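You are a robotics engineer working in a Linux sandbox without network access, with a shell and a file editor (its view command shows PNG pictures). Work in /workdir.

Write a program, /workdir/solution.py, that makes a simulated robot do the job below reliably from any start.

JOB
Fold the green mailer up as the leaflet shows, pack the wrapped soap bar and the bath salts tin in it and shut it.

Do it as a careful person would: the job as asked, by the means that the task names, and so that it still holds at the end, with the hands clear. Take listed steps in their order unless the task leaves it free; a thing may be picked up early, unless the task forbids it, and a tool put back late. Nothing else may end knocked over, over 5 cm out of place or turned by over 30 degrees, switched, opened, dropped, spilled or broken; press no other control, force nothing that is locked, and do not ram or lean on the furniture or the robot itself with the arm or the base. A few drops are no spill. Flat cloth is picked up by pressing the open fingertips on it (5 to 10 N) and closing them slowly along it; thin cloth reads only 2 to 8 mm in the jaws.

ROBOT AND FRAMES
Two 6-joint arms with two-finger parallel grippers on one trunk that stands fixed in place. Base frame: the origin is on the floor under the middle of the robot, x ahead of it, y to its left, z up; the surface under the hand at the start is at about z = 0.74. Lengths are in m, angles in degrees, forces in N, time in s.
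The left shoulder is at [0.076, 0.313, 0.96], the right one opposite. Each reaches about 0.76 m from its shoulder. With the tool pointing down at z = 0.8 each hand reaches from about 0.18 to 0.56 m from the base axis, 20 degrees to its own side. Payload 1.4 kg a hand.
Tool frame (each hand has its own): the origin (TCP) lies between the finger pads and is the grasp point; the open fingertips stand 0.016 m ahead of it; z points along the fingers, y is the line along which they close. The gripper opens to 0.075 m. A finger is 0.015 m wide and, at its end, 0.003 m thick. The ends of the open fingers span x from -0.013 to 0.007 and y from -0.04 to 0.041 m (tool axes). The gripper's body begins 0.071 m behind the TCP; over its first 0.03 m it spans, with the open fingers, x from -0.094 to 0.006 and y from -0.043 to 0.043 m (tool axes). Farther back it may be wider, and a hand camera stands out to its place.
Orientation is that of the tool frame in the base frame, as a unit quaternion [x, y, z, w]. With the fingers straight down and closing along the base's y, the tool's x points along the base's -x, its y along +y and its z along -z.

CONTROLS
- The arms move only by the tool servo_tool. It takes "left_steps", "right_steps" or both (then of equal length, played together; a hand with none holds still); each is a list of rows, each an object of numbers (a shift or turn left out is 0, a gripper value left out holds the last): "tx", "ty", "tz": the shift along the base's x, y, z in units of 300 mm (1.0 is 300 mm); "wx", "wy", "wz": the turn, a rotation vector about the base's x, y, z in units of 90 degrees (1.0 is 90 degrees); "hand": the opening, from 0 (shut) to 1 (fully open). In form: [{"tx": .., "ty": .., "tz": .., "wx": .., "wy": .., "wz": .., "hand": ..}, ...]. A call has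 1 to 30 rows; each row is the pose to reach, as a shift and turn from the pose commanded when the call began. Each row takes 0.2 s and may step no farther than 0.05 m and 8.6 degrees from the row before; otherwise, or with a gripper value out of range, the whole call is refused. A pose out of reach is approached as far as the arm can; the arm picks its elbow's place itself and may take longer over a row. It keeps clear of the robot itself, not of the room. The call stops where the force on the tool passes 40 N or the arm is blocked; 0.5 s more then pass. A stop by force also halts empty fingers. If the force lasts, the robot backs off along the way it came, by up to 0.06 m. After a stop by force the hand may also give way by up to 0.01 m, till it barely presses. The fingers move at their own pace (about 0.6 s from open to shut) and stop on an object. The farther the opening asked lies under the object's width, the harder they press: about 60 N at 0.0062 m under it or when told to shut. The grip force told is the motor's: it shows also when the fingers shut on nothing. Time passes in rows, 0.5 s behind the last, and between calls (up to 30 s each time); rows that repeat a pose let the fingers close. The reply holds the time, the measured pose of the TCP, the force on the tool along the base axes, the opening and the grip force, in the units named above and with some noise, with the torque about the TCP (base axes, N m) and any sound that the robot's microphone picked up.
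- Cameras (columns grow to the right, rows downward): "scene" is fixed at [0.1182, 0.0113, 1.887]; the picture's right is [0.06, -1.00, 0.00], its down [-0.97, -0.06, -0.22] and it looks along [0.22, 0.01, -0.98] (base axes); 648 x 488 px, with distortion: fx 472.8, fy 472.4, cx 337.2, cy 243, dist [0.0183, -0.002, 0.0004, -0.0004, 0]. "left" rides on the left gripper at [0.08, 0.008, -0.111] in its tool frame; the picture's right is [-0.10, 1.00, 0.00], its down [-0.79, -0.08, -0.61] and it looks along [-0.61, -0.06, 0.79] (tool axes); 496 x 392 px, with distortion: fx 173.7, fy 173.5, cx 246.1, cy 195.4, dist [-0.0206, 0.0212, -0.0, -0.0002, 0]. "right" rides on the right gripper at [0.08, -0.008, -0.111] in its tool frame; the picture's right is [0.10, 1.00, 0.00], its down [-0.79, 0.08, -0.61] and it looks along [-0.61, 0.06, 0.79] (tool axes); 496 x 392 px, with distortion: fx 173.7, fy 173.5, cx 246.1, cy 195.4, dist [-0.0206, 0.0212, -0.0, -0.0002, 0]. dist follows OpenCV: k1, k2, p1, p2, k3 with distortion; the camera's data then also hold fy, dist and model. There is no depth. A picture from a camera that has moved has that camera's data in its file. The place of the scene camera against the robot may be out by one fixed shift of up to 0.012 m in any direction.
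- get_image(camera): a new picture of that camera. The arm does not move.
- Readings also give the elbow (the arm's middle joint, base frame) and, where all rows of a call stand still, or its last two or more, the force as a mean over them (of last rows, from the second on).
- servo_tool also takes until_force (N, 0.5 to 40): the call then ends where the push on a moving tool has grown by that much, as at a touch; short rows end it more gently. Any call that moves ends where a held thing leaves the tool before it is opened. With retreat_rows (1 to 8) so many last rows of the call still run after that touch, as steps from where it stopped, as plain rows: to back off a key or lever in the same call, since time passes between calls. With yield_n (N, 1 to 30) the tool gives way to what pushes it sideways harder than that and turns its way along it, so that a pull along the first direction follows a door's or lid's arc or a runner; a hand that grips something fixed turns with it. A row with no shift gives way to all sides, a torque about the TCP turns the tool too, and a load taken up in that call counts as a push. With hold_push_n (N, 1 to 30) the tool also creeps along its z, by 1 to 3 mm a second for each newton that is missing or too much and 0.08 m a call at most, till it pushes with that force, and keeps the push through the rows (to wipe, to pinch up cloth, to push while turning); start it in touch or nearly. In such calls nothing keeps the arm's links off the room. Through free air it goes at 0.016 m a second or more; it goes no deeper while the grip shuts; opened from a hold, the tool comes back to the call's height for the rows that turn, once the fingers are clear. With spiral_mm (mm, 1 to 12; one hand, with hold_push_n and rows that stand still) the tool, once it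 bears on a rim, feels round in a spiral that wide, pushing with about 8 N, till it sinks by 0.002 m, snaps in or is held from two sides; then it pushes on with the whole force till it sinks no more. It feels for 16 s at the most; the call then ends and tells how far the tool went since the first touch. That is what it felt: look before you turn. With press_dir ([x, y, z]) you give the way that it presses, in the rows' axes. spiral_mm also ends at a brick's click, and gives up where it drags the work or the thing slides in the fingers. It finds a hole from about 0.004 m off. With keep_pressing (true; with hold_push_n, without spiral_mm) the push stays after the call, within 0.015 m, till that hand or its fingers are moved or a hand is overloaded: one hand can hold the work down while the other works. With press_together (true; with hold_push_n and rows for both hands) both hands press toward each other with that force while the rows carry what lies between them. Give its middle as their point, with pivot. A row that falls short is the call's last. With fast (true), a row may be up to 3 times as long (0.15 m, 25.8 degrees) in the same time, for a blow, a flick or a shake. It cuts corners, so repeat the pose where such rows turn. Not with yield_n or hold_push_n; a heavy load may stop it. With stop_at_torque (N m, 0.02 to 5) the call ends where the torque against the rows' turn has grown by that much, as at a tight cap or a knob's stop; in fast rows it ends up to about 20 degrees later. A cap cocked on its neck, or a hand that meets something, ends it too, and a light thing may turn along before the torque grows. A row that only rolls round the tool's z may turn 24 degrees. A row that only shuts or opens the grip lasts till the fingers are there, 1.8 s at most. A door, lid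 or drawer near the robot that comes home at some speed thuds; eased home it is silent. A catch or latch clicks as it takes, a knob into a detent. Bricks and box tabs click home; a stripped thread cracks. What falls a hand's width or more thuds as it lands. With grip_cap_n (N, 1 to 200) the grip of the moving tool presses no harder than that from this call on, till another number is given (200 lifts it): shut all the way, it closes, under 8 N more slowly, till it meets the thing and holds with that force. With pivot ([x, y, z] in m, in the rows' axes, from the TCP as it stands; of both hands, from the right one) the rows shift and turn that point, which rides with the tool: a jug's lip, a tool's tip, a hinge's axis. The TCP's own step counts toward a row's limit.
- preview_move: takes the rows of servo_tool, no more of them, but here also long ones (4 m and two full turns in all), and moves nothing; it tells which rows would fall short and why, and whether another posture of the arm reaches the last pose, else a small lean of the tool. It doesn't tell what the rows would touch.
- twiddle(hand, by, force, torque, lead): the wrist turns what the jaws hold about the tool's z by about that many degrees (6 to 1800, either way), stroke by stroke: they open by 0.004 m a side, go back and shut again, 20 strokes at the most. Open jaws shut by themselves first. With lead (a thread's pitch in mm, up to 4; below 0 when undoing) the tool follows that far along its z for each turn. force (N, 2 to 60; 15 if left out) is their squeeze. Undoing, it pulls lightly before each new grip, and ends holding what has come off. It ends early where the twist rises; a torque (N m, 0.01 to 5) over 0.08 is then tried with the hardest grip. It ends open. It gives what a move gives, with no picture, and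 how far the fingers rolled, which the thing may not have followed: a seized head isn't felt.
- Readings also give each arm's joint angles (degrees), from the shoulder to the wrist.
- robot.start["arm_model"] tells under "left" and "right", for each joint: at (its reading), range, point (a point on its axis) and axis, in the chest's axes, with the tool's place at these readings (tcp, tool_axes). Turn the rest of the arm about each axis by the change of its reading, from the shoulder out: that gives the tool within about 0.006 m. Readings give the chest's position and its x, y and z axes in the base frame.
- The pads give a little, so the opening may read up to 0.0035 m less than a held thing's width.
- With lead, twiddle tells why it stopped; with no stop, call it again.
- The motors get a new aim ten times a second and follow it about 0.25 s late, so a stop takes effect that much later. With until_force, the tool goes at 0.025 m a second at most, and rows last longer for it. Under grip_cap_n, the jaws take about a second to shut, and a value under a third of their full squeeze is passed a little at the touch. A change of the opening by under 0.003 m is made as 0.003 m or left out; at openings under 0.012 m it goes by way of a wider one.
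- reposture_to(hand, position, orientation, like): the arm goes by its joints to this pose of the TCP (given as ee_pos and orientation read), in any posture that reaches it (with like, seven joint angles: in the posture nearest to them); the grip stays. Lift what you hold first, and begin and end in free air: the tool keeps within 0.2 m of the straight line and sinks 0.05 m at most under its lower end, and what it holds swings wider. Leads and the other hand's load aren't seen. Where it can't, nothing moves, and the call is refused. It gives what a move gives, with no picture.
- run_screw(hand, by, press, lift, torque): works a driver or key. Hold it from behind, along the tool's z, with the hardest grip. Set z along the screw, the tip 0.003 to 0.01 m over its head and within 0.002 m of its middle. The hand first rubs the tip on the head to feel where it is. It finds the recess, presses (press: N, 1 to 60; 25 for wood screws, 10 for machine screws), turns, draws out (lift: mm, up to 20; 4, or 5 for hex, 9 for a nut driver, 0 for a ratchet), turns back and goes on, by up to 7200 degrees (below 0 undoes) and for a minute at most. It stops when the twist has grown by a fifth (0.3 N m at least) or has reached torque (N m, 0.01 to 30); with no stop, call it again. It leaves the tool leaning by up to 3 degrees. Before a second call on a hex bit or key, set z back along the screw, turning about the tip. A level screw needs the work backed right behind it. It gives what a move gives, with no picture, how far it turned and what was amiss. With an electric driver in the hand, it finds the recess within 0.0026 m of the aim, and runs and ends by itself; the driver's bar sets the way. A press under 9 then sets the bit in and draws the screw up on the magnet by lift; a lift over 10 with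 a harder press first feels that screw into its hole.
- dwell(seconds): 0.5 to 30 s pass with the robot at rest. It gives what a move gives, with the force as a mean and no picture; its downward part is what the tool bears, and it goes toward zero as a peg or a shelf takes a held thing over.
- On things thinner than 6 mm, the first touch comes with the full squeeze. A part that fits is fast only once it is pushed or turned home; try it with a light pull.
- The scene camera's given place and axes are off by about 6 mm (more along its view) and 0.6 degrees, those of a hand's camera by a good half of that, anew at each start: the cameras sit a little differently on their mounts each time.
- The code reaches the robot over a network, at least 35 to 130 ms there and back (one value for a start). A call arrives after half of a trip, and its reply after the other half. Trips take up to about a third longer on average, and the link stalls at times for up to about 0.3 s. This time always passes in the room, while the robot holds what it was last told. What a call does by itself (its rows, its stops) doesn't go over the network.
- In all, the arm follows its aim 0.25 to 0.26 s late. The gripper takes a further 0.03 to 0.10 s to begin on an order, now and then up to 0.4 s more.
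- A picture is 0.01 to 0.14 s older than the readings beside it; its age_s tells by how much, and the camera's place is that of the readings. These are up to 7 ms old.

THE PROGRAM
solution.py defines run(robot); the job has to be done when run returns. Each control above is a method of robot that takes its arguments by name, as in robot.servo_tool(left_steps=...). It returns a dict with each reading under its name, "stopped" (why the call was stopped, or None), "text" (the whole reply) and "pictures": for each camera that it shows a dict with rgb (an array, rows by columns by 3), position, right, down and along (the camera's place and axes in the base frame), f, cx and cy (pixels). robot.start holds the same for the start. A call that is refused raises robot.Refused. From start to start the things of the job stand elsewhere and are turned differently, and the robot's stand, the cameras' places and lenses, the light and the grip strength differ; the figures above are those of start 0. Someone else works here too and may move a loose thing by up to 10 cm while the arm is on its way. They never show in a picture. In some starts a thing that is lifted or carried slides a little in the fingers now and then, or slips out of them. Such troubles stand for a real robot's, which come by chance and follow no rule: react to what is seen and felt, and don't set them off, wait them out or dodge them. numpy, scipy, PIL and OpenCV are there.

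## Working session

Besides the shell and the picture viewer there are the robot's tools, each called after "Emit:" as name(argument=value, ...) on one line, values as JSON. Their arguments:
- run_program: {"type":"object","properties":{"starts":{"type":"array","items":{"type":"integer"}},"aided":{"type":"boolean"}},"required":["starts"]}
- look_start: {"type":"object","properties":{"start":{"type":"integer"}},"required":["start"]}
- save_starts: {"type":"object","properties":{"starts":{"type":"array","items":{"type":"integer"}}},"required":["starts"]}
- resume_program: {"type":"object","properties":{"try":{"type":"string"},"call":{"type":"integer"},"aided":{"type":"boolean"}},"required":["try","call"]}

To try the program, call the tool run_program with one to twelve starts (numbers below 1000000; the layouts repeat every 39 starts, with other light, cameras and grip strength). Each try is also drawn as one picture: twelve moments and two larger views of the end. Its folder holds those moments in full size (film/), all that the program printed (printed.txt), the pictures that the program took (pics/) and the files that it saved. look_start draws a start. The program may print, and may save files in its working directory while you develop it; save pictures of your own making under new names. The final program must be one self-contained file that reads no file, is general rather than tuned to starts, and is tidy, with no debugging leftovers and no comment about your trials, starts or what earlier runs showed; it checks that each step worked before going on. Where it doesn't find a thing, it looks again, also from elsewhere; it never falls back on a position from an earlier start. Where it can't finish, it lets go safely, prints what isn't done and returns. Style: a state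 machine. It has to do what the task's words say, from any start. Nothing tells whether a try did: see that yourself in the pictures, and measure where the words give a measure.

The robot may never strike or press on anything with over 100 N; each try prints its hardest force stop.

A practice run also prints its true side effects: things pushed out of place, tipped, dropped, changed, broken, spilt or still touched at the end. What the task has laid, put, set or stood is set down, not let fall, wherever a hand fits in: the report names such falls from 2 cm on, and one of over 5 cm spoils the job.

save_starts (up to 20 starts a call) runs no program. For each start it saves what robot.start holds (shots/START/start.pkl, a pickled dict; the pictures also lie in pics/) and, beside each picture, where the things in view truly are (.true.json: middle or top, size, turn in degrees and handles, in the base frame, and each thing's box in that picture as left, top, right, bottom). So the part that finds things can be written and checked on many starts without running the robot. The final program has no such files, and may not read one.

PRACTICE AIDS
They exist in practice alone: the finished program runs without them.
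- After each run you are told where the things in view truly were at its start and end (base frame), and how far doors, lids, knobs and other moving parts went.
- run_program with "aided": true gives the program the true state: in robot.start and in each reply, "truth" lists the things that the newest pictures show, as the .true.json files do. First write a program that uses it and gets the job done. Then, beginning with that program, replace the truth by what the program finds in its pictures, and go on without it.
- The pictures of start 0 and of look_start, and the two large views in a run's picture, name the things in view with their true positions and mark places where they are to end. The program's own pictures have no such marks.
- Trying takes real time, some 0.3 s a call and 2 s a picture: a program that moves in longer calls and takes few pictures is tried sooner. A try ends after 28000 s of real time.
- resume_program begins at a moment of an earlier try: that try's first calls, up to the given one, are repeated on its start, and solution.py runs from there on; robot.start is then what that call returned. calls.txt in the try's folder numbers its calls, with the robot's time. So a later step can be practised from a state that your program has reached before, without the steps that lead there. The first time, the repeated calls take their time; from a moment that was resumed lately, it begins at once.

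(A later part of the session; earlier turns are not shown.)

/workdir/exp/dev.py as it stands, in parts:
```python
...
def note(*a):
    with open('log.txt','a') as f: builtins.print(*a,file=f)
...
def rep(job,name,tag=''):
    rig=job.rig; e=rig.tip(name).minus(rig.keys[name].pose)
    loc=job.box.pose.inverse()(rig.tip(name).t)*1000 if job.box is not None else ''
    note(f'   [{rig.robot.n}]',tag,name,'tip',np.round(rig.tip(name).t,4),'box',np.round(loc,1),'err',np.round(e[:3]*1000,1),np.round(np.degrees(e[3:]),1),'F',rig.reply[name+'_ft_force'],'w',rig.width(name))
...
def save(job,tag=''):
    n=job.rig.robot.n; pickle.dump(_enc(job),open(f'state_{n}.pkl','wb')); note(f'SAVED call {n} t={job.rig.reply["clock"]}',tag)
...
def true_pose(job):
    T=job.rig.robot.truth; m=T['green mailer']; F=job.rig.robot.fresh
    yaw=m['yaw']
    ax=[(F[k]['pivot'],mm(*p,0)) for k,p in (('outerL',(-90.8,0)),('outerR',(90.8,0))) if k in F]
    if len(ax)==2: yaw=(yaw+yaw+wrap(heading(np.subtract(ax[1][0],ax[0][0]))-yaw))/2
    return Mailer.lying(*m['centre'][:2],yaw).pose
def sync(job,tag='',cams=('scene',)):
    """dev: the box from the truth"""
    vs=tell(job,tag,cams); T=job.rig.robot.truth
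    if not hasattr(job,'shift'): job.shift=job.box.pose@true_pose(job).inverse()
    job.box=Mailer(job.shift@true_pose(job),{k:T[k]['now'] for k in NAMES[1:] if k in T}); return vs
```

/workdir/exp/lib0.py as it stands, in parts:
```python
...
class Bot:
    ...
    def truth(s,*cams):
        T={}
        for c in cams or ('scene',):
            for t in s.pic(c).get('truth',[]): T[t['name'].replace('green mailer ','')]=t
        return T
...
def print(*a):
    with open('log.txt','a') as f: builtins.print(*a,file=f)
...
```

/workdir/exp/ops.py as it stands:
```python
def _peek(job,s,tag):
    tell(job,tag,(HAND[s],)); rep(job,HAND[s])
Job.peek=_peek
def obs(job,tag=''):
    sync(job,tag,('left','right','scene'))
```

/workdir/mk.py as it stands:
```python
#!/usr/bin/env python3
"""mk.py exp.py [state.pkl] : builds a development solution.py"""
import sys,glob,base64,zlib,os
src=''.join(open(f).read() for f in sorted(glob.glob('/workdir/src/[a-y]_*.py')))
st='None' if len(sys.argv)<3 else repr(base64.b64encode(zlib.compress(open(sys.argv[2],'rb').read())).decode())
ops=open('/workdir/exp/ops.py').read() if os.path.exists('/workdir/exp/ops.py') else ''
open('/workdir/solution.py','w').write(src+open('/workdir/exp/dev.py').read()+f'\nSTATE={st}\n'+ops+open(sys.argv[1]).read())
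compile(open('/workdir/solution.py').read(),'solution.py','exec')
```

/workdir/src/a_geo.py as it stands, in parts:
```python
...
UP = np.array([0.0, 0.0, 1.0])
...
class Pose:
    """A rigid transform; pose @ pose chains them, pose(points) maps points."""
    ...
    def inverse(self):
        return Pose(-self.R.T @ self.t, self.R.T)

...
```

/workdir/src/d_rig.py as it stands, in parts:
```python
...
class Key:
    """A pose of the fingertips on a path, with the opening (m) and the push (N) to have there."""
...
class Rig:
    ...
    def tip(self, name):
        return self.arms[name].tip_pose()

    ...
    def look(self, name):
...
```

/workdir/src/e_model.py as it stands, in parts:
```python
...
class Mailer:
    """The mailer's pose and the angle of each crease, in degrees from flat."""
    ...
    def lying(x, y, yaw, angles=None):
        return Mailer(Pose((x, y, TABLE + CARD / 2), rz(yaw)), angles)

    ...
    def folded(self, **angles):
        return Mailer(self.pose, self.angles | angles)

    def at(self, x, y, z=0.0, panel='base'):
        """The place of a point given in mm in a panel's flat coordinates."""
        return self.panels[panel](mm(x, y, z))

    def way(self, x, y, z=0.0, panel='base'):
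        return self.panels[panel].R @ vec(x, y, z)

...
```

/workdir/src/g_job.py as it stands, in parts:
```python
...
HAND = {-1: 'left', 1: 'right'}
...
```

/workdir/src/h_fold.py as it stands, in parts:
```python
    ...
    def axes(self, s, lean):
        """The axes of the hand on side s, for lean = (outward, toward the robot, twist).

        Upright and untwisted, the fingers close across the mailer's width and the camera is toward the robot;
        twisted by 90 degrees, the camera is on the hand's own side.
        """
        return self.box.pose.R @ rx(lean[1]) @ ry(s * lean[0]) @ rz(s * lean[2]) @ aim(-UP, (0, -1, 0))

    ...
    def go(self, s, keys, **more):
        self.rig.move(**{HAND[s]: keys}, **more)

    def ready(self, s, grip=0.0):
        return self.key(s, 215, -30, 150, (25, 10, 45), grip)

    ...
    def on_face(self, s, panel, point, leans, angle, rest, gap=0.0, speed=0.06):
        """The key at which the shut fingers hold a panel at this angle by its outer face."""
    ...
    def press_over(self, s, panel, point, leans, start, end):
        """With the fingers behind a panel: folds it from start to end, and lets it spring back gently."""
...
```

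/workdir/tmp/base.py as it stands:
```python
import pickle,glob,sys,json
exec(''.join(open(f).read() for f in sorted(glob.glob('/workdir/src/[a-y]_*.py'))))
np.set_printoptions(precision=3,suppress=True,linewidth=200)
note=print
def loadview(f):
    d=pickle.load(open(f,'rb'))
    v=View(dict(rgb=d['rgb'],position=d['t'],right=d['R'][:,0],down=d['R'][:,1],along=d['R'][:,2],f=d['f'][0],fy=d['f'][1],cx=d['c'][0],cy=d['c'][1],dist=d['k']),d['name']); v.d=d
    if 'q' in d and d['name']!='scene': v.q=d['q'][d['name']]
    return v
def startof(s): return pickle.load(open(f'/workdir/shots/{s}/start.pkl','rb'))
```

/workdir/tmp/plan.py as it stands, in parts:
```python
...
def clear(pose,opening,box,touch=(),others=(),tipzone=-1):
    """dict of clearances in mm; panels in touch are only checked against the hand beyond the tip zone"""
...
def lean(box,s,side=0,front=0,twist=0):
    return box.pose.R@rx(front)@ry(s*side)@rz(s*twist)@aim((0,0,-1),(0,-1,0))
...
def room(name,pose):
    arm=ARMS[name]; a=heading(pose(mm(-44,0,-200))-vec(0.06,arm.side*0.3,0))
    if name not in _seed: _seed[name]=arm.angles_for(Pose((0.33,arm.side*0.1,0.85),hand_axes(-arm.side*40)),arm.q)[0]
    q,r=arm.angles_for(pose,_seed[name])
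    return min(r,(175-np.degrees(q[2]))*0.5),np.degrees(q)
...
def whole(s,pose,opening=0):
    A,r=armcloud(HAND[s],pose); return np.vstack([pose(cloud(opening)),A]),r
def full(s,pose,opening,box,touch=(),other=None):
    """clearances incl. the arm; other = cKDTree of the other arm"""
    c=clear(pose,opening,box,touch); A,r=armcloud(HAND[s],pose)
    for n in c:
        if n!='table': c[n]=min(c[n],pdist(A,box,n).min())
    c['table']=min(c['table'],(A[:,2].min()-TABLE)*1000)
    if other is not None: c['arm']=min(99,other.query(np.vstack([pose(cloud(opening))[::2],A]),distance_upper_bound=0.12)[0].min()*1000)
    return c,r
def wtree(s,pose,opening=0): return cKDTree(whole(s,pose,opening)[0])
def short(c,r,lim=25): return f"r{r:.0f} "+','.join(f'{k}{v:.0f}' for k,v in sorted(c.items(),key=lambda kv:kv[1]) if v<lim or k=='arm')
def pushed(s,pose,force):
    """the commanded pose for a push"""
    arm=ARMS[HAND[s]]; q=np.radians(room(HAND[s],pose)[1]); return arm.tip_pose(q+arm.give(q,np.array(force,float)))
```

```bash
cd /workdir; ./lg 150 | sed 's/tip \[[^]]*\]//' | grep -v "after M \[0.369, 0.00., 0.741\] yaw -92.0 tilt 0 $"
```

```text
== /workdir/runs/037_start8
[50]  M [0.369, 0.003, 0.741] yaw -92.0 tilt 0 
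   [51]  left  box [ 4.5 36.2 -0.2] err [-1.6  3.6 -1.2] [0.9 0.5 0.3] F [-1.9, 2.0, 19.9] w 0.0
[52] pinned M [0.369, 0.002, 0.741] yaw -92.0 tilt 0 
SAVED call 53 t=71.0 
VARIANT 0.04 (0, 5, 90) 3 1
   [54] down right  box [  25.  -106.4    3.2] err [-1.2  1.   1.5] [0.2 0.3 0. ] F [1.3, 2.1, 6.0] w 0.04
   [55] in right  box [ 25.3 -98.9   3.7] err [-1.7  0.8  2. ] [-0.1  0.   0.1] F [-4.5, -2.1, 3.0] w 0.0403
   [56] up right  box [ 25.5 -98.7  10.6] err [-3.3  0.7 -6. ] [-0.2  0.3  0.1] F [-3.3, 0.0, -4.3] w 0.0403
[57]  M [0.369, 0.002, 0.741] yaw -92.0 tilt 0 front=6
VARIANT 0.04 (0, 5, 90) 2 0
   [60] down right  box [  25.2 -106.6    3.4] err [-1.4  0.9  1.7] [ 0.1 -0.2 -0. ] F [-0.5, 1.2, 3.3] w 0.04
   [61] in right  box [ 25.9 -99.2   3.5] err [-2.   0.2  1.8] [-0.2 -0.1 -0. ] F [-5.4, -4.4, 2.7] w 0.0403
   [62] up right  box [ 24.  -90.3  15.6] err [ 5.1  1.7 -1. ] [ 0.4 -1.1  0.1] F [-0.3, -0.8, -2.1] w 0.04
[63]  M [0.369, 0.002, 0.741] yaw -92.0 tilt 0 front=1
[65] after M [0.369, 0.002, 0.741] yaw -92.0 tilt 0 front=1
VARIANT 0.04 (0, -3, 90) 3 1
   [66] down right  box [  25.8 -105.5    3.6] err [-0.3  0.2  4.7] [-0.3 -0.1 -0.2] F [0.1, 0.9, 6.9] w 0.04
   [67] in right  box [ 25.2 -90.2   3.4] err [6.9 0.4 4.5] [-0.3 -1.8  0.4] F [-5.0, -4.2, 2.6] w 0.04
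   [68] up right  box [ 22.6 -82.   10.9] err [13.5  2.7 -2.9] [ 0.7 -2.9  0.1] F [-0.2, 0.0, -2.0] w 0.04
[69]  M [0.369, 0.002, 0.741] yaw -92.0 tilt 0 
VARIANT 0.04 (10, 5, 90) 3 1
   [72] down right  box [  26.4 -104.6    4.1] err [ 0.5 -0.4  2.4] [ 0.2  0.1 -0.5] F [-0.1, -1.5, 7.6] w 0.04
   [73] in right  box [ 27.2 -98.9   4.3] err [-1.8 -1.1  2.6] [-0.3  0.3 -0.2] F [-6.3, -3.2, 3.8] w 0.0403
   [74] up right  box [ 24.8 -86.1  16.4] err [ 9.3  0.6 -0.2] [ 0.1 -2.2 -0.1] F [-0.5, 0.4, -2.5] w 0.04
[75]  M [0.369, 0.002, 0.741] yaw -92.0 tilt 0 front=1
[77] after M [0.369, 0.002, 0.741] yaw -92.0 tilt 0 front=1
VARIANT 0.04 (20, 5, 90) 3 1
   [78] down right  box [  26.6 -107.3    5.3] err [-2.2 -0.5  3.6] [0.  0.1 0.3] F [-2.0, -1.6, 7.8] w 0.04
   [79] in right  box [  27.6 -104.3    5. ] err [-7.2 -1.2  3.3] [-0.4  1.1 -0.2] F [-7.7, -3.2, 7.6] w 0.0403
   [80] up right  box [ 27.2 -97.7  12.1] err [-2.4 -1.1 -4.6] [-0.3  0.2  0.1] F [-3.7, 1.4, -3.4] w 0.0403
[81]  M [0.369, 0.002, 0.741] yaw -92.0 tilt 0 front=6
VARIANT 0 (0, 0, 90) 4.5 1
   [84] down right  box [  25.5 -127.3    1.5] err [0.3 0.5 1.5] [ 0.1 -0.2 -0. ] F [-1.2, -1.6, 6.2] w 0.0
   [85] in right  box [  26.1 -120.5    1.8] err [-0.9 -0.   1.8] [-0.1 -0.1  0.1] F [-7.8, -2.3, 2.9] w 0.0
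   [86] up right  box [  26.1 -119.9    9.2] err [-2.2  0.  -5.7] [-0.2  0.1  0.1] F [-5.1, 1.1, -4.1] w 0.0
[87]  M [0.37, 0.002, 0.741] yaw -92.0 tilt 0 front=7
[89] after M [0.37, 0.002, 0.741] yaw -92.0 tilt 0 
VARIANT 0 (0, 7, 90) 3 1
   [90] down right  box [  25.9 -127.4    2. ] err [0.2 0.1 2. ] [0.3 0.1 0.1] F [0.9, -0.6, 6.1] w 0.0
   [91] in right  box [  26.5 -121.7    2.2] err [-2.2 -0.3  2.2] [-0.1  0.1  0.1] F [-6.1, -3.1, 2.9] w 0.0
   [92] up right  box [  27.6 -107.1   14.1] err [10.6 -2.2 -0.8] [-0.4 -2.5  0. ] F [-0.3, 0.3, -2.6] w 0.0
[93]  M [0.37, 0.002, 0.741] yaw -92.0 tilt 0 front=1
[95] after M [0.37, 0.002, 0.741] yaw -92.0 tilt 0 front=1
VARIANT 0 (0, -10, 90) 3 1
   [96] down right  box [  25.7 -127.7    1.2] err [-0.1  0.3  1.2] [ 0.1 -0.2  0. ] F [0.2, 1.7, 4.4] w 0.0
   [97] in right  box [  25.7 -122.9    1.3] err [-3.3  0.5  1.3] [-0.2  0.1  0. ] F [-7.2, -3.1, 3.2] w 0.0
   [98] up right  box [  25.9 -121.3   10. ] err [-3.5  0.3 -4.9] [-0.1  0.4  0.2] F [-2.6, 1.0, -4.0] w 0.0
[99]  M [0.37, 0.002, 0.741] yaw -92.0 tilt 0 front=8
[101] after M [0.37, 0.002, 0.741] yaw -92.0 tilt 0 
SAVED call 101 t=143.2 end
```

```bash
cd /workdir; cat > tmp/p2.py <<'E'
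exec(open('/workdir/tmp/plan.py').read())
b=Mailer.lying(0.369,0.002,-92)
P=lambda s,x,y,z,l,f=(0,0,0): pushed(s,Pose(b.at(s*x,y,z),lean(b,s,*l)),b.way(*f))
for pin in ((-8,38,(42,-22,90)),(0,38,(40,-22,90)),(0,38,(35,-15,60))):
  T=wtree(-1,P(-1,pin[0],pin[1],0,pin[2],(0,0,-16))); print(pin)
  for a,r,X,l,N in ((0,62,26,(0,-3,90),5),(15,62,26,(0,0,90),5),(30,62,26,(3,3,90),4),(45,60,26,(10,8,90),3),(60,56,30,(16,12,90),2.5),(90,50,40,(24,20,90),2),(130,50,45,(28,25,90),2),(165,50,45,(28,25,90),1)):
    bb=b.folded(front=a); p=b.pose.inverse()(bb.at(X,-56-r,-2,'front'))*1000
    print('   ',a,short(*full(1,P(1,*p,l,(0,N,0)),0,b,(),T),0),short(*full(1,P(1,*p,l),0,bb,('front',),T),10))
E
python3 tmp/p2.py
cat > exp/e27.py <<'E'
def main(job):
    rig=job.rig; sync(job); s=1; b=job.box.folded(front=0)
    leans={0:(0,-3,90),30:(3,3,90),60:(16,12,90),90:(24,20,90),130:(28,25,90)}
    def ln(a): return [np.interp(a,list(leans),c) for c in np.transpose(list(leans.values()))]
    def key(a,gap,push=0,down=0,lift=0.0,speed=0.03):
        bent=b.folded(front=a)
        return Key(bent.at(s*26,-117.6,0,'front')+b.way(0,-1,0)*gap/1000+(lift-0.001-a*1e-4)*UP,job.axes(s,ln(a)),0.0,push*b.way(0,1,0)-down*UP,speed=speed)
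    job.go(s,[key(0,10,lift=0.05,speed=None),key(0,10,lift=0.012,speed=None),key(0,10),key(0,10,0,1)]); rep(job,'right','down')
    job.go(s,[key(0,2,5,1),key(0,2,5,0),*[key(a,2+a/25,np.interp(a,[20,60],[5,2.5])) for a in range(4,61,4)]]); job.peek(s,'60')
    job.go(s,[job.on_face(s,'front',(s*X,-106),leans,a,0) for a,X in ((70,30),(80,35),(90,40))]); job.peek(s,'90')
    job.press_over(s,'front',(s*42,-106),leans,90,160)
    obs(job,'front'); save(job)
E
./mk.py exp/e27.py runs/037_start8/state_53.pkl
```

```text
(-8, 38, (42, -22, 90))
    0 r36 arm52 r35 arm67
    15 r36 arm52 r32 front0,arm66
    30 r34 arm50 r33 front-1,arm58
    45 r29 arm49 r29 front-1,arm54
    60 r26 arm68 r25 front-1,arm72
    90 r20 arm71 r20 front-1,arm83
    130 r18 arm44 r18 front-1,arm56
    165 r19 arm36 r19 front-1,arm42
(0, 38, (40, -22, 90))
    0 r36 arm55 r35 arm71
    15 r36 arm55 r32 front0,arm69
    30 r34 arm50 r33 front-1,arm57
    45 r29 arm50 r29 front-1,arm55
    60 r26 arm69 r25 front-1,arm73
    90 r20 arm73 r20 front-1,arm85
    130 r18 arm47 r18 front-1,arm58
    165 r19 arm39 r19 front-1,arm44
(0, 38, (35, -15, 60))
    0 r36 arm54 r35 arm70
    15 r36 arm53 r32 front0,arm68
    30 r34 arm49 r33 front-1,arm56
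    45 r29 arm46 r29 front-1,arm51
    60 r26 arm65 r25 front-1,arm68
    90 r20 arm92 r20 front-1,arm99
    130 r18 arm67 r18 front-1,arm76
    165 r19 arm57 r19 front-1,arm63
```

Emit:
resume_program(try="037_start8", call=53, aided=true)

```text
start 8: the program ran to its end; ended at 89 s after 14 calls; force stops 0; side effects: pillow box is still touched; picture: runs/038_start8/film.png
truly, at the start (base frame, m): green mailer middle [0.437, -0.01, 0.741], turned -93.0 degrees; wrapped soap bar middle [0.572, 0.149, 0.749], turned -123.0 degrees; green mailer inside top [0.441, -0.011, 0.742], turned -93.0 degrees; bath salts tin middle [0.582, -0.338, 0.749], turned 94.0 degrees; green mailer left inner wall middle [0.447, 0.178, 0.741], turned to 0.0 degrees (shut 90.0, open 0.0); green mailer left wall top middle [0.445, 0.145, 0.741], turned to 0.0 degrees (shut 90.0, open 0.0); green mailer right inner wall middle [0.428, -0.198, 0.741], turned to 0.0 degrees (shut 90.0, open 0.0); green mailer left front ear middle [0.358, 0.107, 0.741], turned to -0.0 degrees (shut 90.0, open 0.0); green mailer left outer wall middle [0.443, 0.111, 0.741], turned to -0.0 degrees (shut 90.0, open 0.0); green mailer right wall top middle [0.43, -0.165, 0.741], turned to 0.0 degrees (shut 90.0, open 0.0)
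truly, at the end (base frame, m): green mailer middle [0.369, 0.002, 0.741], turned -92.0 degrees; wrapped soap bar middle [0.559, 0.167, 0.749], turned -153.0 degrees; green mailer inside top [0.373, 0.002, 0.742], turned -92.0 degrees; bath salts tin middle [0.582, -0.338, 0.749], turned 94.0 degrees; green mailer back wall middle [0.456, -0.001, 0.741], turned to 0.0 degrees (shut 90.0, open 0.0); green mailer left back ear middle [0.459, 0.112, 0.741], turned to 0.0 degrees (shut 90.0, open 0.0); green mailer left outer wall middle [0.375, 0.124, 0.741], turned to -0.0 degrees (shut 90.0, open 0.0); green mailer right back ear middle [0.45, -0.114, 0.741], turned to 0.0 degrees (shut 90.0, open 0.0); green mailer front wall middle [0.283, 0.006, 0.741], turned to 0.3 degrees (shut 90.0, open 0.0); green mailer right front ear middle [0.279, -0.107, 0.741], turned to 0.0 degrees (shut 90.0, open 0.0); green mailer lid middle [0.542, -0.005, 0.741], turned to -0.0 degrees (shut 90.0, open 0.0); green mailer right outer wall middle [0.364, -0.119, 0.741], turned to -0.0 degrees (shut 90.0, open 0.0); green mailer left wall top middle [0.376, 0.158, 0.741], turned to 0.0 degrees (shut 90.0, open 0.0); green mailer left lid wing middle [0.548, 0.101, 0.741], turned to 0.3 degrees (shut 90.0, open 0.0); green mailer left front ear middle [0.289, 0.119, 0.741], turned to 0.0 degrees (shut 90.0, open 0.0); green mailer right wall top middle [0.363, -0.153, 0.741], turned to 0.0 degrees (shut 90.0, open 0.0)
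truly, parts that move: green mailer left inner wall turns from 90 (shut) to 0 (open) degrees: 0 at the start, 0 to 0 on the way, 0 at the end; green mailer left wall top turns from 90 (shut) to 0 (open) degrees: 0 at the start, 0 to 0 on the way, 0 at the end; green mailer right inner wall turns from 90 (shut) to 0 (open) degrees: 0 at the start, 0 to 0 on the way, 0 at the end; green mailer left front ear turns from 90 (shut) to 0 (open) degrees: -0 at the start, -0 to -0 on the way, 0 at the end; green mailer left outer wall turns from 90 (shut) to 0 (open) degrees: -0 at the start, -0 to -0 on the way, -0 at the end; green mailer right wall top turns from 90 (shut) to 0 (open) degrees: 0 at the start, 0 to 0 on the way, 0 at the end; green mailer right front ear turns from 90 (shut) to 0 (open) degrees: 0 at the start, 0 to 0 on the way, 0 at the end; green mailer right outer wall turns from 90 (shut) to 0 (open) degrees: -0 at the start, -0 to -0 on the way, -0 at the end
```

```bash
cd /workdir; ./lg 150 | sed 's/tip \[[^]]*\]//'
```

```text
== /workdir/runs/038_start8
[54]  M [0.369, 0.002, 0.741] yaw -92.0 tilt 0 
   [55] down right  box [  25.5 -128.5    1.3] err [-0.9  0.5  2.3] [0.2 0.  0.2] F [-1.0, -0.2, 6.7] w 0.0
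[57] 60 M [0.369, 0.002, 0.741] yaw -92.0 tilt 0 
   [57]  right  box [ 23.1 -78.4  50.1] err [12.9  2.2  3.8] [ 0.1 -3.2 -0.6] F [1.4, 4.3, -1.7] w 0.0
[59] 90 M [0.369, 0.002, 0.741] yaw -92.0 tilt 0 
   [59]  right  box [ 38.4 -49.1  54.2] err [10.5  1.   4.2] [ 0.2 -2.6 -0.9] F [1.2, 3.6, -1.0] w 0.0
[63] pressed front 160 M [0.369, 0.002, 0.741] yaw -92.0 tilt 0 
   [63]  right  box [ 54.2 -18.   17.1] err [ -5.8 -11.9 -10.7] [-2.3  1.8 -0.5] F [0.1, -0.5, -3.9] w 0.0
[67] front M [0.369, 0.002, 0.741] yaw -92.0 tilt 0 
SAVED call 67 t=89.3 
SAVED call 67 t=89.3 end
```

```bash
cd /workdir; cat > exp/e28.py <<'E'
def main(job):
    rig=job.rig; sync(job); s=1
    for fr,N,dz,dy,sp in ((0,5.5,0,0,0.01),(0,5.5,-2,2,0.01),(0,5.5,0,-2,0.02),(-8,5.5,0,0,0.01),(-8,5.5,-2,2,0.02),(-8,4.5,0,0,0.01),(5,5.5,0,0,0.01),(5,5.5,-2,2,0.02),(0,4.5,0,0,0.01),(0,4.5,-2,2,0.01)):
        b=job.box.folded(front=0); R=job.axes(s,(0,fr,90))
        def key(a,gap,push=0,down=0,lift=0.0,speed=0.02,**k):
            bent=b.folded(front=a)
            return Key(bent.at(s*26,-117.6,0,'front')+b.way(0,-1,0)*(gap+dy)/1000+(lift+dz/1000)*UP,R,0.0,push*b.way(0,1,0)-down*UP,speed=speed,**k)
        job.go(s,[key(0,10,lift=0.02,speed=None),key(0,10,speed=0.04),key(0,10,0,1),key(0,2,N,1),key(0,2,N,0,wait=1)]); p=rig.tip('right').t
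        job.go(s,[*[key(a,2,N,speed=sp) for a in (2,4,6,8,12)],key(16,2,N)]); q=rig.tip('right').t; rig.look('right'); I=b.pose.inverse()
        note((fr,N,dz,dy,sp),(I(p)*1000).round(1),(I(q)*1000).round(1),'front',rig.robot.truth['front']['now'])
        job.go(s,[key(8,2,N),key(0,2,2),key(0,12,speed=0.05),key(0,14,lift=0.02,speed=0.05)]); sync(job,'after')
E
./mk.py exp/e28.py runs/037_start8/state_53.pkl
```

```text
(no output)
```

Emit:
resume_program(try="037_start8", call=53, aided=true)

```text
start 8: the program ran to its end; ended at 161 s after 51 calls; force stops 0; side effects: pillow box is still touched; picture: runs/039_start8/film.png
truly, at the start (base frame, m): green mailer middle [0.437, -0.01, 0.741], turned -93.0 degrees; wrapped soap bar middle [0.572, 0.149, 0.749], turned -123.0 degrees; green mailer inside top [0.441, -0.011, 0.742], turned -93.0 degrees; bath salts tin middle [0.582, -0.338, 0.749], turned 94.0 degrees; green mailer left inner wall middle [0.447, 0.178, 0.741], turned to 0.0 degrees (shut 90.0, open 0.0); green mailer left wall top middle [0.445, 0.145, 0.741], turned to 0.0 degrees (shut 90.0, open 0.0); green mailer right inner wall middle [0.428, -0.198, 0.741], turned to 0.0 degrees (shut 90.0, open 0.0); green mailer left front ear middle [0.358, 0.107, 0.741], turned to -0.0 degrees (shut 90.0, open 0.0); green mailer left outer wall middle [0.443, 0.111, 0.741], turned to -0.0 degrees (shut 90.0, open 0.0); green mailer right wall top middle [0.43, -0.165, 0.741], turned to 0.0 degrees (shut 90.0, open 0.0)
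truly, at the end (base frame, m): green mailer middle [0.37, 0.002, 0.741], turned -92.0 degrees; wrapped soap bar middle [0.559, 0.167, 0.749], turned -153.0 degrees; green mailer inside top [0.374, 0.002, 0.742], turned -92.0 degrees; bath salts tin middle [0.582, -0.338, 0.749], turned 94.0 degrees; green mailer back wall middle [0.458, -0.001, 0.741], turned to 0.0 degrees (shut 90.0, open 0.0); green mailer front wall middle [0.284, 0.005, 0.741], turned to -0.0 degrees (shut 90.0, open 0.0); green mailer right front ear middle [0.281, -0.108, 0.741], turned to 0.0 degrees (shut 90.0, open 0.0); green mailer left back ear middle [0.46, 0.112, 0.741], turned to 0.0 degrees (shut 90.0, open 0.0); green mailer left outer wall middle [0.375, 0.124, 0.741], turned to -0.0 degrees (shut 90.0, open 0.0); green mailer right back ear middle [0.452, -0.114, 0.741], turned to 0.0 degrees (shut 90.0, open 0.0); green mailer lid middle [0.543, -0.004, 0.741], turned to -0.0 degrees (shut 90.0, open 0.0); green mailer right outer wall middle [0.366, -0.12, 0.741], turned to 0.0 degrees (shut 90.0, open 0.0); green mailer left front ear middle [0.289, 0.118, 0.741], turned to 0.0 degrees (shut 90.0, open 0.0); green mailer left wall top middle [0.376, 0.157, 0.741], turned to 0.0 degrees (shut 90.0, open 0.0); green mailer left lid wing middle [0.548, 0.101, 0.741], turned to 0.3 degrees (shut 90.0, open 0.0); green mailer right wall top middle [0.365, -0.153, 0.741], turned to 0.0 degrees (shut 90.0, open 0.0)
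truly, parts that move: green mailer left inner wall turns from 90 (shut) to 0 (open) degrees: 0 at the start, 0 to 0 on the way, 0 at the end; green mailer left wall top turns from 90 (shut) to 0 (open) degrees: 0 at the start, 0 to 0 on the way, 0 at the end; green mailer right inner wall turns from 90 (shut) to 0 (open) degrees: 0 at the start, 0 to 0 on the way, 0 at the end; green mailer left front ear turns from 90 (shut) to 0 (open) degrees: -0 at the start, -0 to -0 on the way, 0 at the end; green mailer left outer wall turns from 90 (shut) to 0 (open) degrees: -0 at the start, -0 to -0 on the way, -0 at the end; green mailer right wall top turns from 90 (shut) to 0 (open) degrees: 0 at the start, 0 to 0 on the way, 0 at the end; green mailer right front ear turns from 90 (shut) to 0 (open) degrees: 0 at the start, 0 to 0 on the way, 0 at the end; green mailer right outer wall turns from 90 (shut) to 0 (open) degrees: -0 at the start, -0 to -0 on the way, 0 at the end
```

```bash
cd /workdir; ./lg 150 | sed 's/tip \[[^]]*\]//'
```

```text
== /workdir/runs/039_start8
[54]  M [0.369, 0.002, 0.741] yaw -92.0 tilt 0 
(0, 5.5, 0, 0, 0.01) [  27.6 -120.5    1.9] [ 19.7 -90.5  19.4] front 0.7
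[59] after M [0.37, 0.002, 0.741] yaw -92.0 tilt 0 
(0, 5.5, -2, 2, 0.01) [  26.9 -120.7    1.7] [ 19.9 -93.1  18. ] front 0.7
[64] after M [0.37, 0.002, 0.741] yaw -92.0 tilt 0 
(0, 5.5, 0, -2, 0.02) [  27.4 -120.6    1.7] [ 21.4 -85.5  20.5] front 0.5
[69] after M [0.37, 0.002, 0.741] yaw -92.0 tilt 0 
(-8, 5.5, 0, 0, 0.01) [  26.3 -120.9    1.4] [  26.7 -119.1   13.3] front 10.5
[74] after M [0.37, 0.002, 0.741] yaw -92.0 tilt 0 
(-8, 5.5, -2, 2, 0.02) [  26.7 -121.1    1.3] [  26.9 -119.    12.1] front 9.4
[79] after M [0.37, 0.002, 0.741] yaw -92.0 tilt 0 
(-8, 4.5, 0, 0, 0.01) [  25.6 -121.     1.3] [  25.9 -119.2   12.2] front 9.3
[84] after M [0.37, 0.002, 0.741] yaw -92.0 tilt 0 
(5, 5.5, 0, 0, 0.01) [  27.  -120.     2.3] [ 17.9 -91.9  19.5] front -0.0
[89] after M [0.37, 0.002, 0.741] yaw -92.0 tilt 0 
(5, 5.5, -2, 2, 0.02) [  27.  -119.9    2.3] [ 19.9 -94.8  17.3] front -0.0
[94] after M [0.37, 0.002, 0.741] yaw -92.0 tilt 0 
(0, 4.5, 0, 0, 0.01) [  27.8 -120.1    1.7] [ 20.4 -96.7  18.8] front 0.6
[99] after M [0.37, 0.002, 0.741] yaw -92.0 tilt 0 
(0, 4.5, -2, 2, 0.01) [  26.8 -120.5    1.6] [ 20.6 -98.8  17.2] front 0.5
[104] after M [0.37, 0.002, 0.741] yaw -92.0 tilt 0 
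SAVED call 104 t=161.2 end
```

```bash
cd /workdir; cat > tmp/p2.py <<'E'
exec(open('/workdir/tmp/plan.py').read())
b=Mailer.lying(0.369,0.002,-90)
P=lambda s,x,y,z,l,f=(0,0,0): pushed(s,Pose(b.at(s*x,y,z),lean(b,s,*l)),b.way(*f))
res=[]
for X in (30,55,75):
 H=[whole(1,P(1,X,y,z,l,(0,N,0)))[0] for y,z,l,N in ((-120,14,(0,-15,90),5),(-110,30,(5,-10,90),4),(-100,42,(14,0,90),3))]
 for px,y in ((X-15,40),(X-35,40),(X-15,10),(X-35,10),(X-35,-20)):
  for l in itertools.product((15,30,45,55),(-35,-22,-10,5),(20,55,90)):
    p=Pose(b.at(px,y,0),lean(b,-1,*l)); r=room('left',p)[0]
    if r<12 or clear(p,0,b)['table']<3: continue
    T=wtree(-1,P(-1,-px,y,0,l,(0,0,-15))); res.append((round(min(T.query(h[::2],distance_upper_bound=0.1)[0].min() for h in H)*1000),X,px,y,l,round(r)))
for X in (30,55,75):
  for r in [r for r in sorted(res)[::-1] if r[1]==X][:7]: print(r)
E
python3 tmp/p2.py
```

```text
(49, 30, -5, 40, (55, -10, 20), 34)
(43, 30, -5, 40, (45, -22, 55), 39)
(40, 30, -5, 10, (45, -35, 55), 34)
(39, 30, -5, 40, (45, -35, 55), 24)
(38, 30, -5, 40, (45, -10, 20), 43)
(38, 30, -5, 40, (30, -22, 20), 28)
(34, 30, 15, 40, (55, -10, 20), 35)
(50, 55, 20, 40, (55, -10, 20), 35)
(46, 55, 20, 40, (45, -35, 55), 26)
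(41, 55, 20, 40, (45, -22, 55), 39)
(39, 55, 20, 40, (45, -10, 20), 44)
(39, 55, 20, 10, (45, -35, 55), 33)
(36, 55, 40, 40, (55, -10, 20), 36)
(35, 55, 20, 40, (30, -22, 20), 26)
(52, 75, 40, 40, (55, -10, 20), 36)
(46, 75, 40, 40, (45, -35, 55), 26)
(41, 75, 40, 40, (45, -22, 55), 39)
(39, 75, 40, 40, (45, -10, 20), 45)
(37, 75, 60, 40, (55, -10, 20), 37)
(37, 75, 40, 10, (45, -35, 55), 33)
(35, 75, 40, 10, (55, -10, 20), 37)
```

```bash
cd /workdir; cat > tmp/p2.py <<'E'
exec(open('/workdir/tmp/plan.py').read())
b=Mailer.lying(0.369,0.002,-90)
P=lambda s,x,y,z,l,f=(0,0,0): pushed(s,Pose(b.at(s*x,y,z),lean(b,s,*l)),b.way(*f))
for pin in ((-20,40,(52,-12,25)),(-20,42,(50,-15,35)),(-20,42,(48,-28,50)),(-15,44,(50,-20,40))):
  T=wtree(-1,P(-1,pin[0],pin[1],0,pin[2],(0,0,-15))); print(pin,short(*full(-1,P(-1,pin[0],pin[1],1,pin[2]),0,b)))
  row=[]
  for a,r,X,l,N in ((0,62,55,(0,-14,90),5),(15,62,55,(0,-14,90),5),(30,62,55,(4,-8,90),4),(45,60,55,(10,2,90),3),(60,56,55,(16,12,90),2.5),(90,50,55,(24,20,90),2),(130,50,55,(28,25,90),2),(165,50,55,(28,25,90),1)):
    bb=b.folded(front=a); p=b.pose.inverse()(bb.at(X,-56-r,-2,'front'))*1000
    row+=[f"{a}: "+short(*full(1,P(1,*p,l,(0,N,0)),0,b,(),T),0)+' '+short(*full(-1,P(-1,pin[0],pin[1],1,pin[2]),0,bb),15).split(' ')[1].replace('table','t')]
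  print('   ',' | '.join(row))
E
python3 tmp/p2.py
```

```text
(-20, 40, (52, -12, 25)) r37 table5
    0: r37 arm46 t5 | 15: r37 arm46 t5 | 30: r33 arm65 t5 | 45: r28 arm92 t5 | 60: r23 arm99 t5 | 90: r18 arm99 t5 | 130: r17 arm92 t5,earFL6,front13 | 165: r18 arm82 t5
(-20, 42, (50, -15, 35)) r38 table5
    0: r37 arm46 t5 | 15: r37 arm45 t5 | 30: r33 arm63 t5 | 45: r28 arm90 t5 | 60: r23 arm99 t5 | 90: r18 arm99 t5 | 130: r17 arm92 earFL3,t5,front11 | 165: r18 arm81 t5
(-20, 42, (48, -28, 50)) r34 table5
    0: r37 arm54 t5 | 15: r37 arm49 t5 | 30: r33 arm62 t5 | 45: r28 arm72 t5 | 60: r23 arm95 t5 | 90: r18 arm99 t5 | 130: r17 arm99 t5 | 165: r18 arm86 t5
(-15, 44, (50, -20, 40)) r36 table5
    0: r37 arm56 t5 | 15: r37 arm52 t5 | 30: r33 arm70 t5 | 45: r28 arm86 t5 | 60: r23 arm99 t5 | 90: r18 arm99 t5 | 130: r17 arm99 t5,earFL9 | 165: r18 arm89 t5
```

```bash
cd /workdir; cat > exp/e27.py <<'E'
def main(job):
    rig=job.rig; sync(job); s=1
    job.pin(-s,-16,44,(48,-25,50),15); rep(job,HAND[-s]); job.go(s,job.ready(s)); sync(job,'pinned'); save(job)
    b=job.box.folded(front=0)
    leans={15:(0,-14,90),30:(4,-8,90),60:(16,12,90),90:(24,20,90),130:(28,25,90)}
    def ln(a): return [np.interp(a,list(leans),c) for c in np.transpose(list(leans.values()))]
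    def key(a,gap,push=0,down=0,lift=0.0,speed=0.03,**k):
        bent=b.folded(front=a)
        return Key(bent.at(s*55,-117.6,0,'front')+b.way(0,-1,0)*gap/1000+(lift-a*1e-4)*UP,job.axes(s,ln(a)),0.0,push*b.way(0,1,0)-down*UP,speed=speed,**k)
    job.go(s,[key(0,10,lift=0.05,speed=None),key(0,10,lift=0.012,speed=None),key(0,10),key(0,10,0,1),key(0,2,5,1,speed=0.02),key(0,2,5,0,wait=1)]); rep(job,'right','in')
    job.go(s,[key(a,2+a/25,np.interp(a,[20,60],[5,2.5]),speed=0.015 if a<13 else 0.035) for a in range(4,61,4)]); job.peek(s,'60')
    job.go(s,[job.on_face(s,'front',(s*55,-106),leans,a,0) for a in (70,80,90)]); job.peek(s,'90')
    job.press_over(s,'front',(s*55,-106),leans,90,160)
    obs(job,'front'); save(job)
E
./mk.py exp/e27.py runs/017_start8/state_49.pkl
```

```text
(no output)
```

Emit:
resume_program(try="017_start8", call=49, aided=true)

```text
start 8: the program ran to its end; ended at 89 s after 16 calls; force stops 0; side effects: pillow box is still touched; picture: runs/040_start8/film.png
truly, at the start (base frame, m): green mailer middle [0.437, -0.01, 0.741], turned -93.0 degrees; wrapped soap bar middle [0.572, 0.149, 0.749], turned -123.0 degrees; green mailer inside top [0.441, -0.011, 0.742], turned -93.0 degrees; bath salts tin middle [0.582, -0.338, 0.749], turned 94.0 degrees; green mailer left inner wall middle [0.447, 0.178, 0.741], turned to 0.0 degrees (shut 90.0, open 0.0); green mailer left wall top middle [0.445, 0.145, 0.741], turned to 0.0 degrees (shut 90.0, open 0.0); green mailer right inner wall middle [0.428, -0.198, 0.741], turned to 0.0 degrees (shut 90.0, open 0.0); green mailer left front ear middle [0.358, 0.107, 0.741], turned to -0.0 degrees (shut 90.0, open 0.0); green mailer left outer wall middle [0.443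, 0.111, 0.741], turned to -0.0 degrees (shut 90.0, open 0.0); green mailer right wall top middle [0.43, -0.165, 0.741], turned to 0.0 degrees (shut 90.0, open 0.0)
truly, at the end (base frame, m): green mailer middle [0.371, 0.002, 0.741], turned -92.0 degrees; green mailer inside top [0.375, 0.002, 0.742], turned -92.0 degrees; bath salts tin middle [0.582, -0.338, 0.749], turned 94.0 degrees; green mailer back wall middle [0.458, 0.0, 0.741], turned to 0.0 degrees (shut 90.0, open 0.0); green mailer left back ear middle [0.46, 0.113, 0.741], turned to 0.1 degrees (shut 90.0, open 0.0); green mailer right back ear middle [0.453, -0.113, 0.741], turned to 0.0 degrees (shut 90.0, open 0.0); green mailer lid middle [0.544, -0.003, 0.741], turned to -0.0 degrees (shut 90.0, open 0.0); green mailer right front ear middle [0.283, -0.109, 0.741], turned to 0.0 degrees (shut 90.0, open 0.0); green mailer left outer wall middle [0.375, 0.124, 0.741], turned to 0.0 degrees (shut 90.0, open 0.0); green mailer right outer wall middle [0.368, -0.12, 0.741], turned to 0.0 degrees (shut 90.0, open 0.0); green mailer front wall middle [0.285, 0.005, 0.741], turned to 0.1 degrees (shut 90.0, open 0.0); green mailer left lid wing middle [0.548, 0.103, 0.741], turned to 0.3 degrees (shut 90.0, open 0.0); green mailer right lid wing middle [0.542, -0.109, 0.741], turned to 0.0 degrees (shut 90.0, open 0.0); green mailer left wall top middle [0.376, 0.157, 0.741], turned to 0.1 degrees (shut 90.0, open 0.0); green mailer right wall top middle [0.367, -0.153, 0.741], turned to 0.0 degrees (shut 90.0, open 0.0); green mailer left front ear middle [0.289, 0.118, 0.741], turned to 0.0 degrees (shut 90.0, open 0.0)
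truly, parts that move: green mailer left inner wall turns from 90 (shut) to 0 (open) degrees: 0 at the start, 0 to 0 on the way, 0 at the end; green mailer left wall top turns from 90 (shut) to 0 (open) degrees: 0 at the start, 0 to 0.1 on the way, 0.1 at the end; green mailer right inner wall turns from 90 (shut) to 0 (open) degrees: 0 at the start, 0 to 0 on the way, -0 at the end; green mailer left front ear turns from 90 (shut) to 0 (open) degrees: -0 at the start, -0 to -0 on the way, 0 at the end; green mailer left outer wall turns from 90 (shut) to 0 (open) degrees: -0 at the start, -0 to -0 on the way, 0 at the end; green mailer right wall top turns from 90 (shut) to 0 (open) degrees: 0 at the start, 0 to 0 on the way, 0 at the end; green mailer right front ear turns from 90 (shut) to 0 (open) degrees: 0 at the start, 0 to 0 on the way, 0 at the end; green mailer right outer wall turns from 90 (shut) to 0 (open) degrees: -0 at the start, -0 to -0 on the way, 0 at the end
```

```bash
cd /workdir; ./lg 150 | sed 's/tip \[[^]]*\]//'
```

```text
== /workdir/runs/040_start8
[50]  M [0.369, 0.003, 0.741] yaw -92.0 tilt 0 
   [51]  left  box [12.4 45.4 -2.7] err [ 1.6  3.5 -3.7] [ 1.1 -0.   0.3] F [-2.5, 2.7, 16.8] w 0.0
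[53] pinned M [0.369, 0.002, 0.741] yaw -92.0 tilt 0 
SAVED call 53 t=70.9 
   [54] in right  box [  55.9 -118.     1.3] err [ 1.5 -1.   1.3] [-0.3 -0.6  0. ] F [-9.2, -3.3, 2.4] w 0.0
[56] 60 M [0.371, 0.002, 0.741] yaw -92.0 tilt 0 
   [56]  right  box [ 52.5 -76.9  50.9] err [14.4  1.7  3.6] [ 0.4 -2.8 -0.7] F [2.9, 2.3, -0.8] w 0.0
[58] 90 M [0.371, 0.002, 0.741] yaw -92.0 tilt 0 
   [58]  right  box [ 52.3 -48.3  54.8] err [11.4  2.1  4.8] [ 0.2 -2.7 -0.9] F [1.8, 3.9, -2.7] w 0.0
[61] pressed front 160 M [0.371, 0.002, 0.741] yaw -92.0 tilt 0 
   [61]  right  box [ 63.3 -14.9  17.3] err [-3.2 -8.2 -8.4] [-1.5  1.  -0.6] F [0.8, -1.1, -3.3] w 0.0
[65] front M [0.371, 0.002, 0.741] yaw -92.0 tilt 0 
SAVED call 65 t=88.9 
SAVED call 65 t=88.9 end
```

```bash
cd /workdir; cat > exp/e28.py <<'E'
def main(job):
    rig=job.rig; sync(job); s=1
    job.pin(-s,-14,44,(46,-22,50),19); job.go(s,job.ready(s)); sync(job,'pinned'); save(job)
    rng=np.random.default_rng(0)
    V=[(fr,sd,N) for fr in (-4,-10,-16) for sd in (-6,0,8) for N in (1.5,2.5,3.5,5)]
    for i in rng.permutation(len(V)):
        fr,sd,N=V[i]; sp=0.015
        b=job.box.folded(front=0); R=job.axes(s,(sd,fr,90))
        def key(a,gap,push=0,down=0,lift=0.0,speed=0.02,**k):
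            bent=b.folded(front=a)
            return Key(bent.at(s*45,-117.6,0,'front')+b.way(0,-1,0)*gap/1000+(lift+0.001)*UP,R,0.0,push*b.way(0,1,0)-down*UP,speed=speed,**k)
        try:
            job.go(s,[key(0,7,lift=0.012,speed=0.06),key(0,7,speed=0.03),key(0,7,0,1),key(0,2,N,1,speed=0.03),key(0,2,N,0,wait=1)]); p=rig.tip('right').t
            job.go(s,[*[key(a,2,N,speed=sp) for a in (2,4,6,8,12)],key(16,2,N)]); q=rig.tip('right').t; rig.look('right'); I=b.pose.inverse()
            a=rig.robot.truth['front']['now']
            note((fr,sd,N),(I(p)*1000).round(1)[1:],(I(q)*1000).round(1)[1:],'front',a,'HOLD' if a>3 else '',rig.robot.truth['green mailer']['centre'][0])
            job.go(s,[key(8,2,N,speed=0.04),key(0,2,2,1),key(0,9,speed=0.05)] if a>3 else [key(16,9,speed=0.06)],settle=0)
        except Trouble as e: note((fr,sd,N),e); job.go(s,[key(16,19,speed=0.06)])
        rig.look('right'); job.box=Mailer(job.shift@true_pose(job))
E
./mk.py exp/e28.py runs/017_start8/state_49.pkl
```

```text
(no output)
```

Emit:
resume_program(try="017_start8", call=49, aided=true)

```text
start 8: the program ran to its end; ended at 302 s after 184 calls; force stops 0; side effects: pillow box is still touched; picture: runs/041_start8/film.png
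truly, at the start (base frame, m): green mailer middle [0.437, -0.01, 0.741], turned -93.0 degrees; wrapped soap bar middle [0.572, 0.149, 0.749], turned -123.0 degrees; green mailer inside top [0.441, -0.011, 0.742], turned -93.0 degrees; bath salts tin middle [0.582, -0.338, 0.749], turned 94.0 degrees; green mailer left inner wall middle [0.447, 0.178, 0.741], turned to 0.0 degrees (shut 90.0, open 0.0); green mailer left wall top middle [0.445, 0.145, 0.741], turned to 0.0 degrees (shut 90.0, open 0.0); green mailer right inner wall middle [0.428, -0.198, 0.741], turned to 0.0 degrees (shut 90.0, open 0.0); green mailer left front ear middle [0.358, 0.107, 0.741], turned to -0.0 degrees (shut 90.0, open 0.0); green mailer left outer wall middle [0.443, 0.111, 0.741], turned to -0.0 degrees (shut 90.0, open 0.0); green mailer right wall top middle [0.43, -0.165, 0.741], turned to 0.0 degrees (shut 90.0, open 0.0)
truly, at the end (base frame, m): green mailer middle [0.371, 0.001, 0.741], turned -92.0 degrees; wrapped soap bar middle [0.559, 0.167, 0.749], turned -153.0 degrees; green mailer inside top [0.375, 0.001, 0.742], turned -92.0 degrees; bath salts tin middle [0.582, -0.338, 0.749], turned 94.0 degrees; green mailer back wall middle [0.458, -0.001, 0.741], turned to 0.0 degrees (shut 90.0, open 0.0); green mailer front wall middle [0.284, 0.004, 0.741], turned to -0.0 degrees (shut 90.0, open 0.0); green mailer right front ear middle [0.282, -0.109, 0.741], turned to 0.0 degrees (shut 90.0, open 0.0); green mailer left back ear middle [0.46, 0.112, 0.741], turned to 0.0 degrees (shut 90.0, open 0.0); green mailer right back ear middle [0.453, -0.114, 0.741], turned to 0.0 degrees (shut 90.0, open 0.0); green mailer lid middle [0.544, -0.004, 0.741], turned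 to -0.0 degrees (shut 90.0, open 0.0); green mailer left outer wall middle [0.375, 0.123, 0.741], turned to -0.0 degrees (shut 90.0, open 0.0); green mailer right outer wall middle [0.367, -0.121, 0.741], turned to 0.0 degrees (shut 90.0, open 0.0); green mailer right wall top middle [0.366, -0.154, 0.741], turned to 0.0 degrees (shut 90.0, open 0.0); green mailer left lid wing middle [0.548, 0.102, 0.741], turned to 0.3 degrees (shut 90.0, open 0.0); green mailer left wall top middle [0.376, 0.156, 0.741], turned to 0.0 degrees (shut 90.0, open 0.0); green mailer right lid wing middle [0.542, -0.11, 0.741], turned to 0.0 degrees (shut 90.0, open 0.0)
truly, parts that move: green mailer left inner wall turns from 90 (shut) to 0 (open) degrees: 0 at the start, 0 to 0 on the way, 0 at the end; green mailer left wall top turns from 90 (shut) to 0 (open) degrees: 0 at the start, 0 to 0 on the way, 0 at the end; green mailer right inner wall turns from 90 (shut) to 0 (open) degrees: 0 at the start, 0 to 0 on the way, 0 at the end; green mailer left front ear turns from 90 (shut) to 0 (open) degrees: -0 at the start, -0 to -0 on the way, 0 at the end; green mailer left outer wall turns from 90 (shut) to 0 (open) degrees: -0 at the start, -0 to -0 on the way, -0 at the end; green mailer right wall top turns from 90 (shut) to 0 (open) degrees: 0 at the start, 0 to 0 on the way, 0 at the end; green mailer right front ear turns from 90 (shut) to 0 (open) degrees: 0 at the start, 0 to 0 on the way, 0 at the end; green mailer right outer wall turns from 90 (shut) to 0 (open) degrees: -0 at the start, -0 to -0 on the way, 0 at the end
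```

```bash
cd /workdir; ./lg 150 | sed 's/tip \[[^]]*\]//' | sort -t, -k1,1 -k2,2n -k3,3n
```

```text
(-10, -6, 1.5) [-123.     1.9] [-112.4   17.2] front -0.0  0.371
(-10, -6, 2.5) [-122.7    2. ] [-120.9   13.2] front 10.6 HOLD 0.371
(-10, -6, 3.5) [-121.9    1.7] [-120.2   13.2] front 10.7 HOLD 0.371
(-10, -6, 5) [-120.7    1.9] [-118.5   13.8] front 10.4 HOLD 0.371
(-10, 0, 1.5) [-122.3    1.2] [-110.7   15.2] front 0.4  0.37
(-10, 0, 2.5) [-122.2    1.4] [-120.5   13. ] front 10.2 HOLD 0.371
(-10, 0, 3.5) [-122.     1.2] [-120.3   13.7] front 10.9 HOLD 0.37
(-10, 0, 5) [-120.6    1.3] [-118.6   13.9] front 11.8 HOLD 0.37
(-10, 8, 1.5) [-122.1    2.1] [-109.8   15.7] front 0.7  0.37
(-10, 8, 2.5) [-121.8    1.8] [-120.6   13.1] front 9.8 HOLD 0.37
(-10, 8, 3.5) [-120.8    1.9] [-118.9   13.3] front 10.3 HOLD 0.371
(-10, 8, 5) [-119.6    1.9] [-117.8   13.3] front 10.4 HOLD 0.37
(-16, -6, 1.5) [-123.1    2.1] [-110.3   14.3] front 1.0  0.371
(-16, -6, 2.5) [-122.4    1.8] [-104.9   14.4] front 1.1  0.371
(-16, -6, 3.5) [-110.     3.6] [-99.   13.5] front -0.0  0.37
(-16, -6, 5) [-121.     1.6] [-119.3   12.8] front 10.1 HOLD 0.371
(-16, 0, 1.5) [-123.1    1.4] [-109.2   14.9] front 1.0  0.37
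(-16, 0, 2.5) [-122.3    1. ] [-106.    17.1] front -0.0  0.371
(-16, 0, 3.5) [-121.5    1. ] [-119.6   13.3] front 10.8 HOLD 0.369
(-16, 0, 5) [-120.9    1. ] [-118.3   14.2] front 11.8 HOLD 0.371
(-16, 8, 1.5) [-122.4    2. ] [-110.3   15.1] front 1.1  0.371
(-16, 8, 2.5) [-121.7    1.9] [-104.    16.3] front 0.1  0.371
(-16, 8, 3.5) [-121.     1.7] [-119.4   13.2] front 10.5 HOLD 0.369
(-16, 8, 5) [-120.1    1.7] [-118.5   12.9] front 9.7 HOLD 0.37
(-4, -6, 1.5) [-122.7    2.2] [-110.    16.3] front -0.0  0.37
(-4, -6, 2.5) [-122.4    2. ] [-104.4   16.6] front -0.0  0.37
(-4, -6, 3.5) [-121.1    2.2] [-100.2   15.9] front -0.0  0.369
(-4, -6, 5) [-120.5    1.9] [-90.5  16.2] front 0.0  0.37
(-4, 0, 1.5) [-122.2    1.4] [-113.8   15.8] front 0.5  0.369
(-4, 0, 2.5) [-111.1    3.1] [-105.6   16.5] front -0.0  0.371
(-4, 0, 3.5) [-121.8    1.5] [-102.8   18.3] front 0.0  0.37
(-4, 0, 5) [-121.2    1.7] [-92.6  20.1] front 0.0  0.371
(-4, 8, 1.5) [-121.2    2.3] [-112.7   16.2] front 0.7  0.37
(-4, 8, 2.5) [-121.5    2.2] [-107.9   18.1] front -0.0  0.37
(-4, 8, 3.5) [-120.1    3.9] [-100.3   18.4] front -0.0  0.37
(-4, 8, 5) [-92.6   5.5] [-90.5  19.8] front -0.0  0.37
== /workdir/runs/041_start8
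SAVED call 233 t=301.9 end
SAVED call 53 t=70.9 
[50]  M [0.369, 0.003, 0.741] yaw -92.0 tilt 0 
[53] pinned M [0.369, 0.002, 0.741] yaw -92.0 tilt 0 
```

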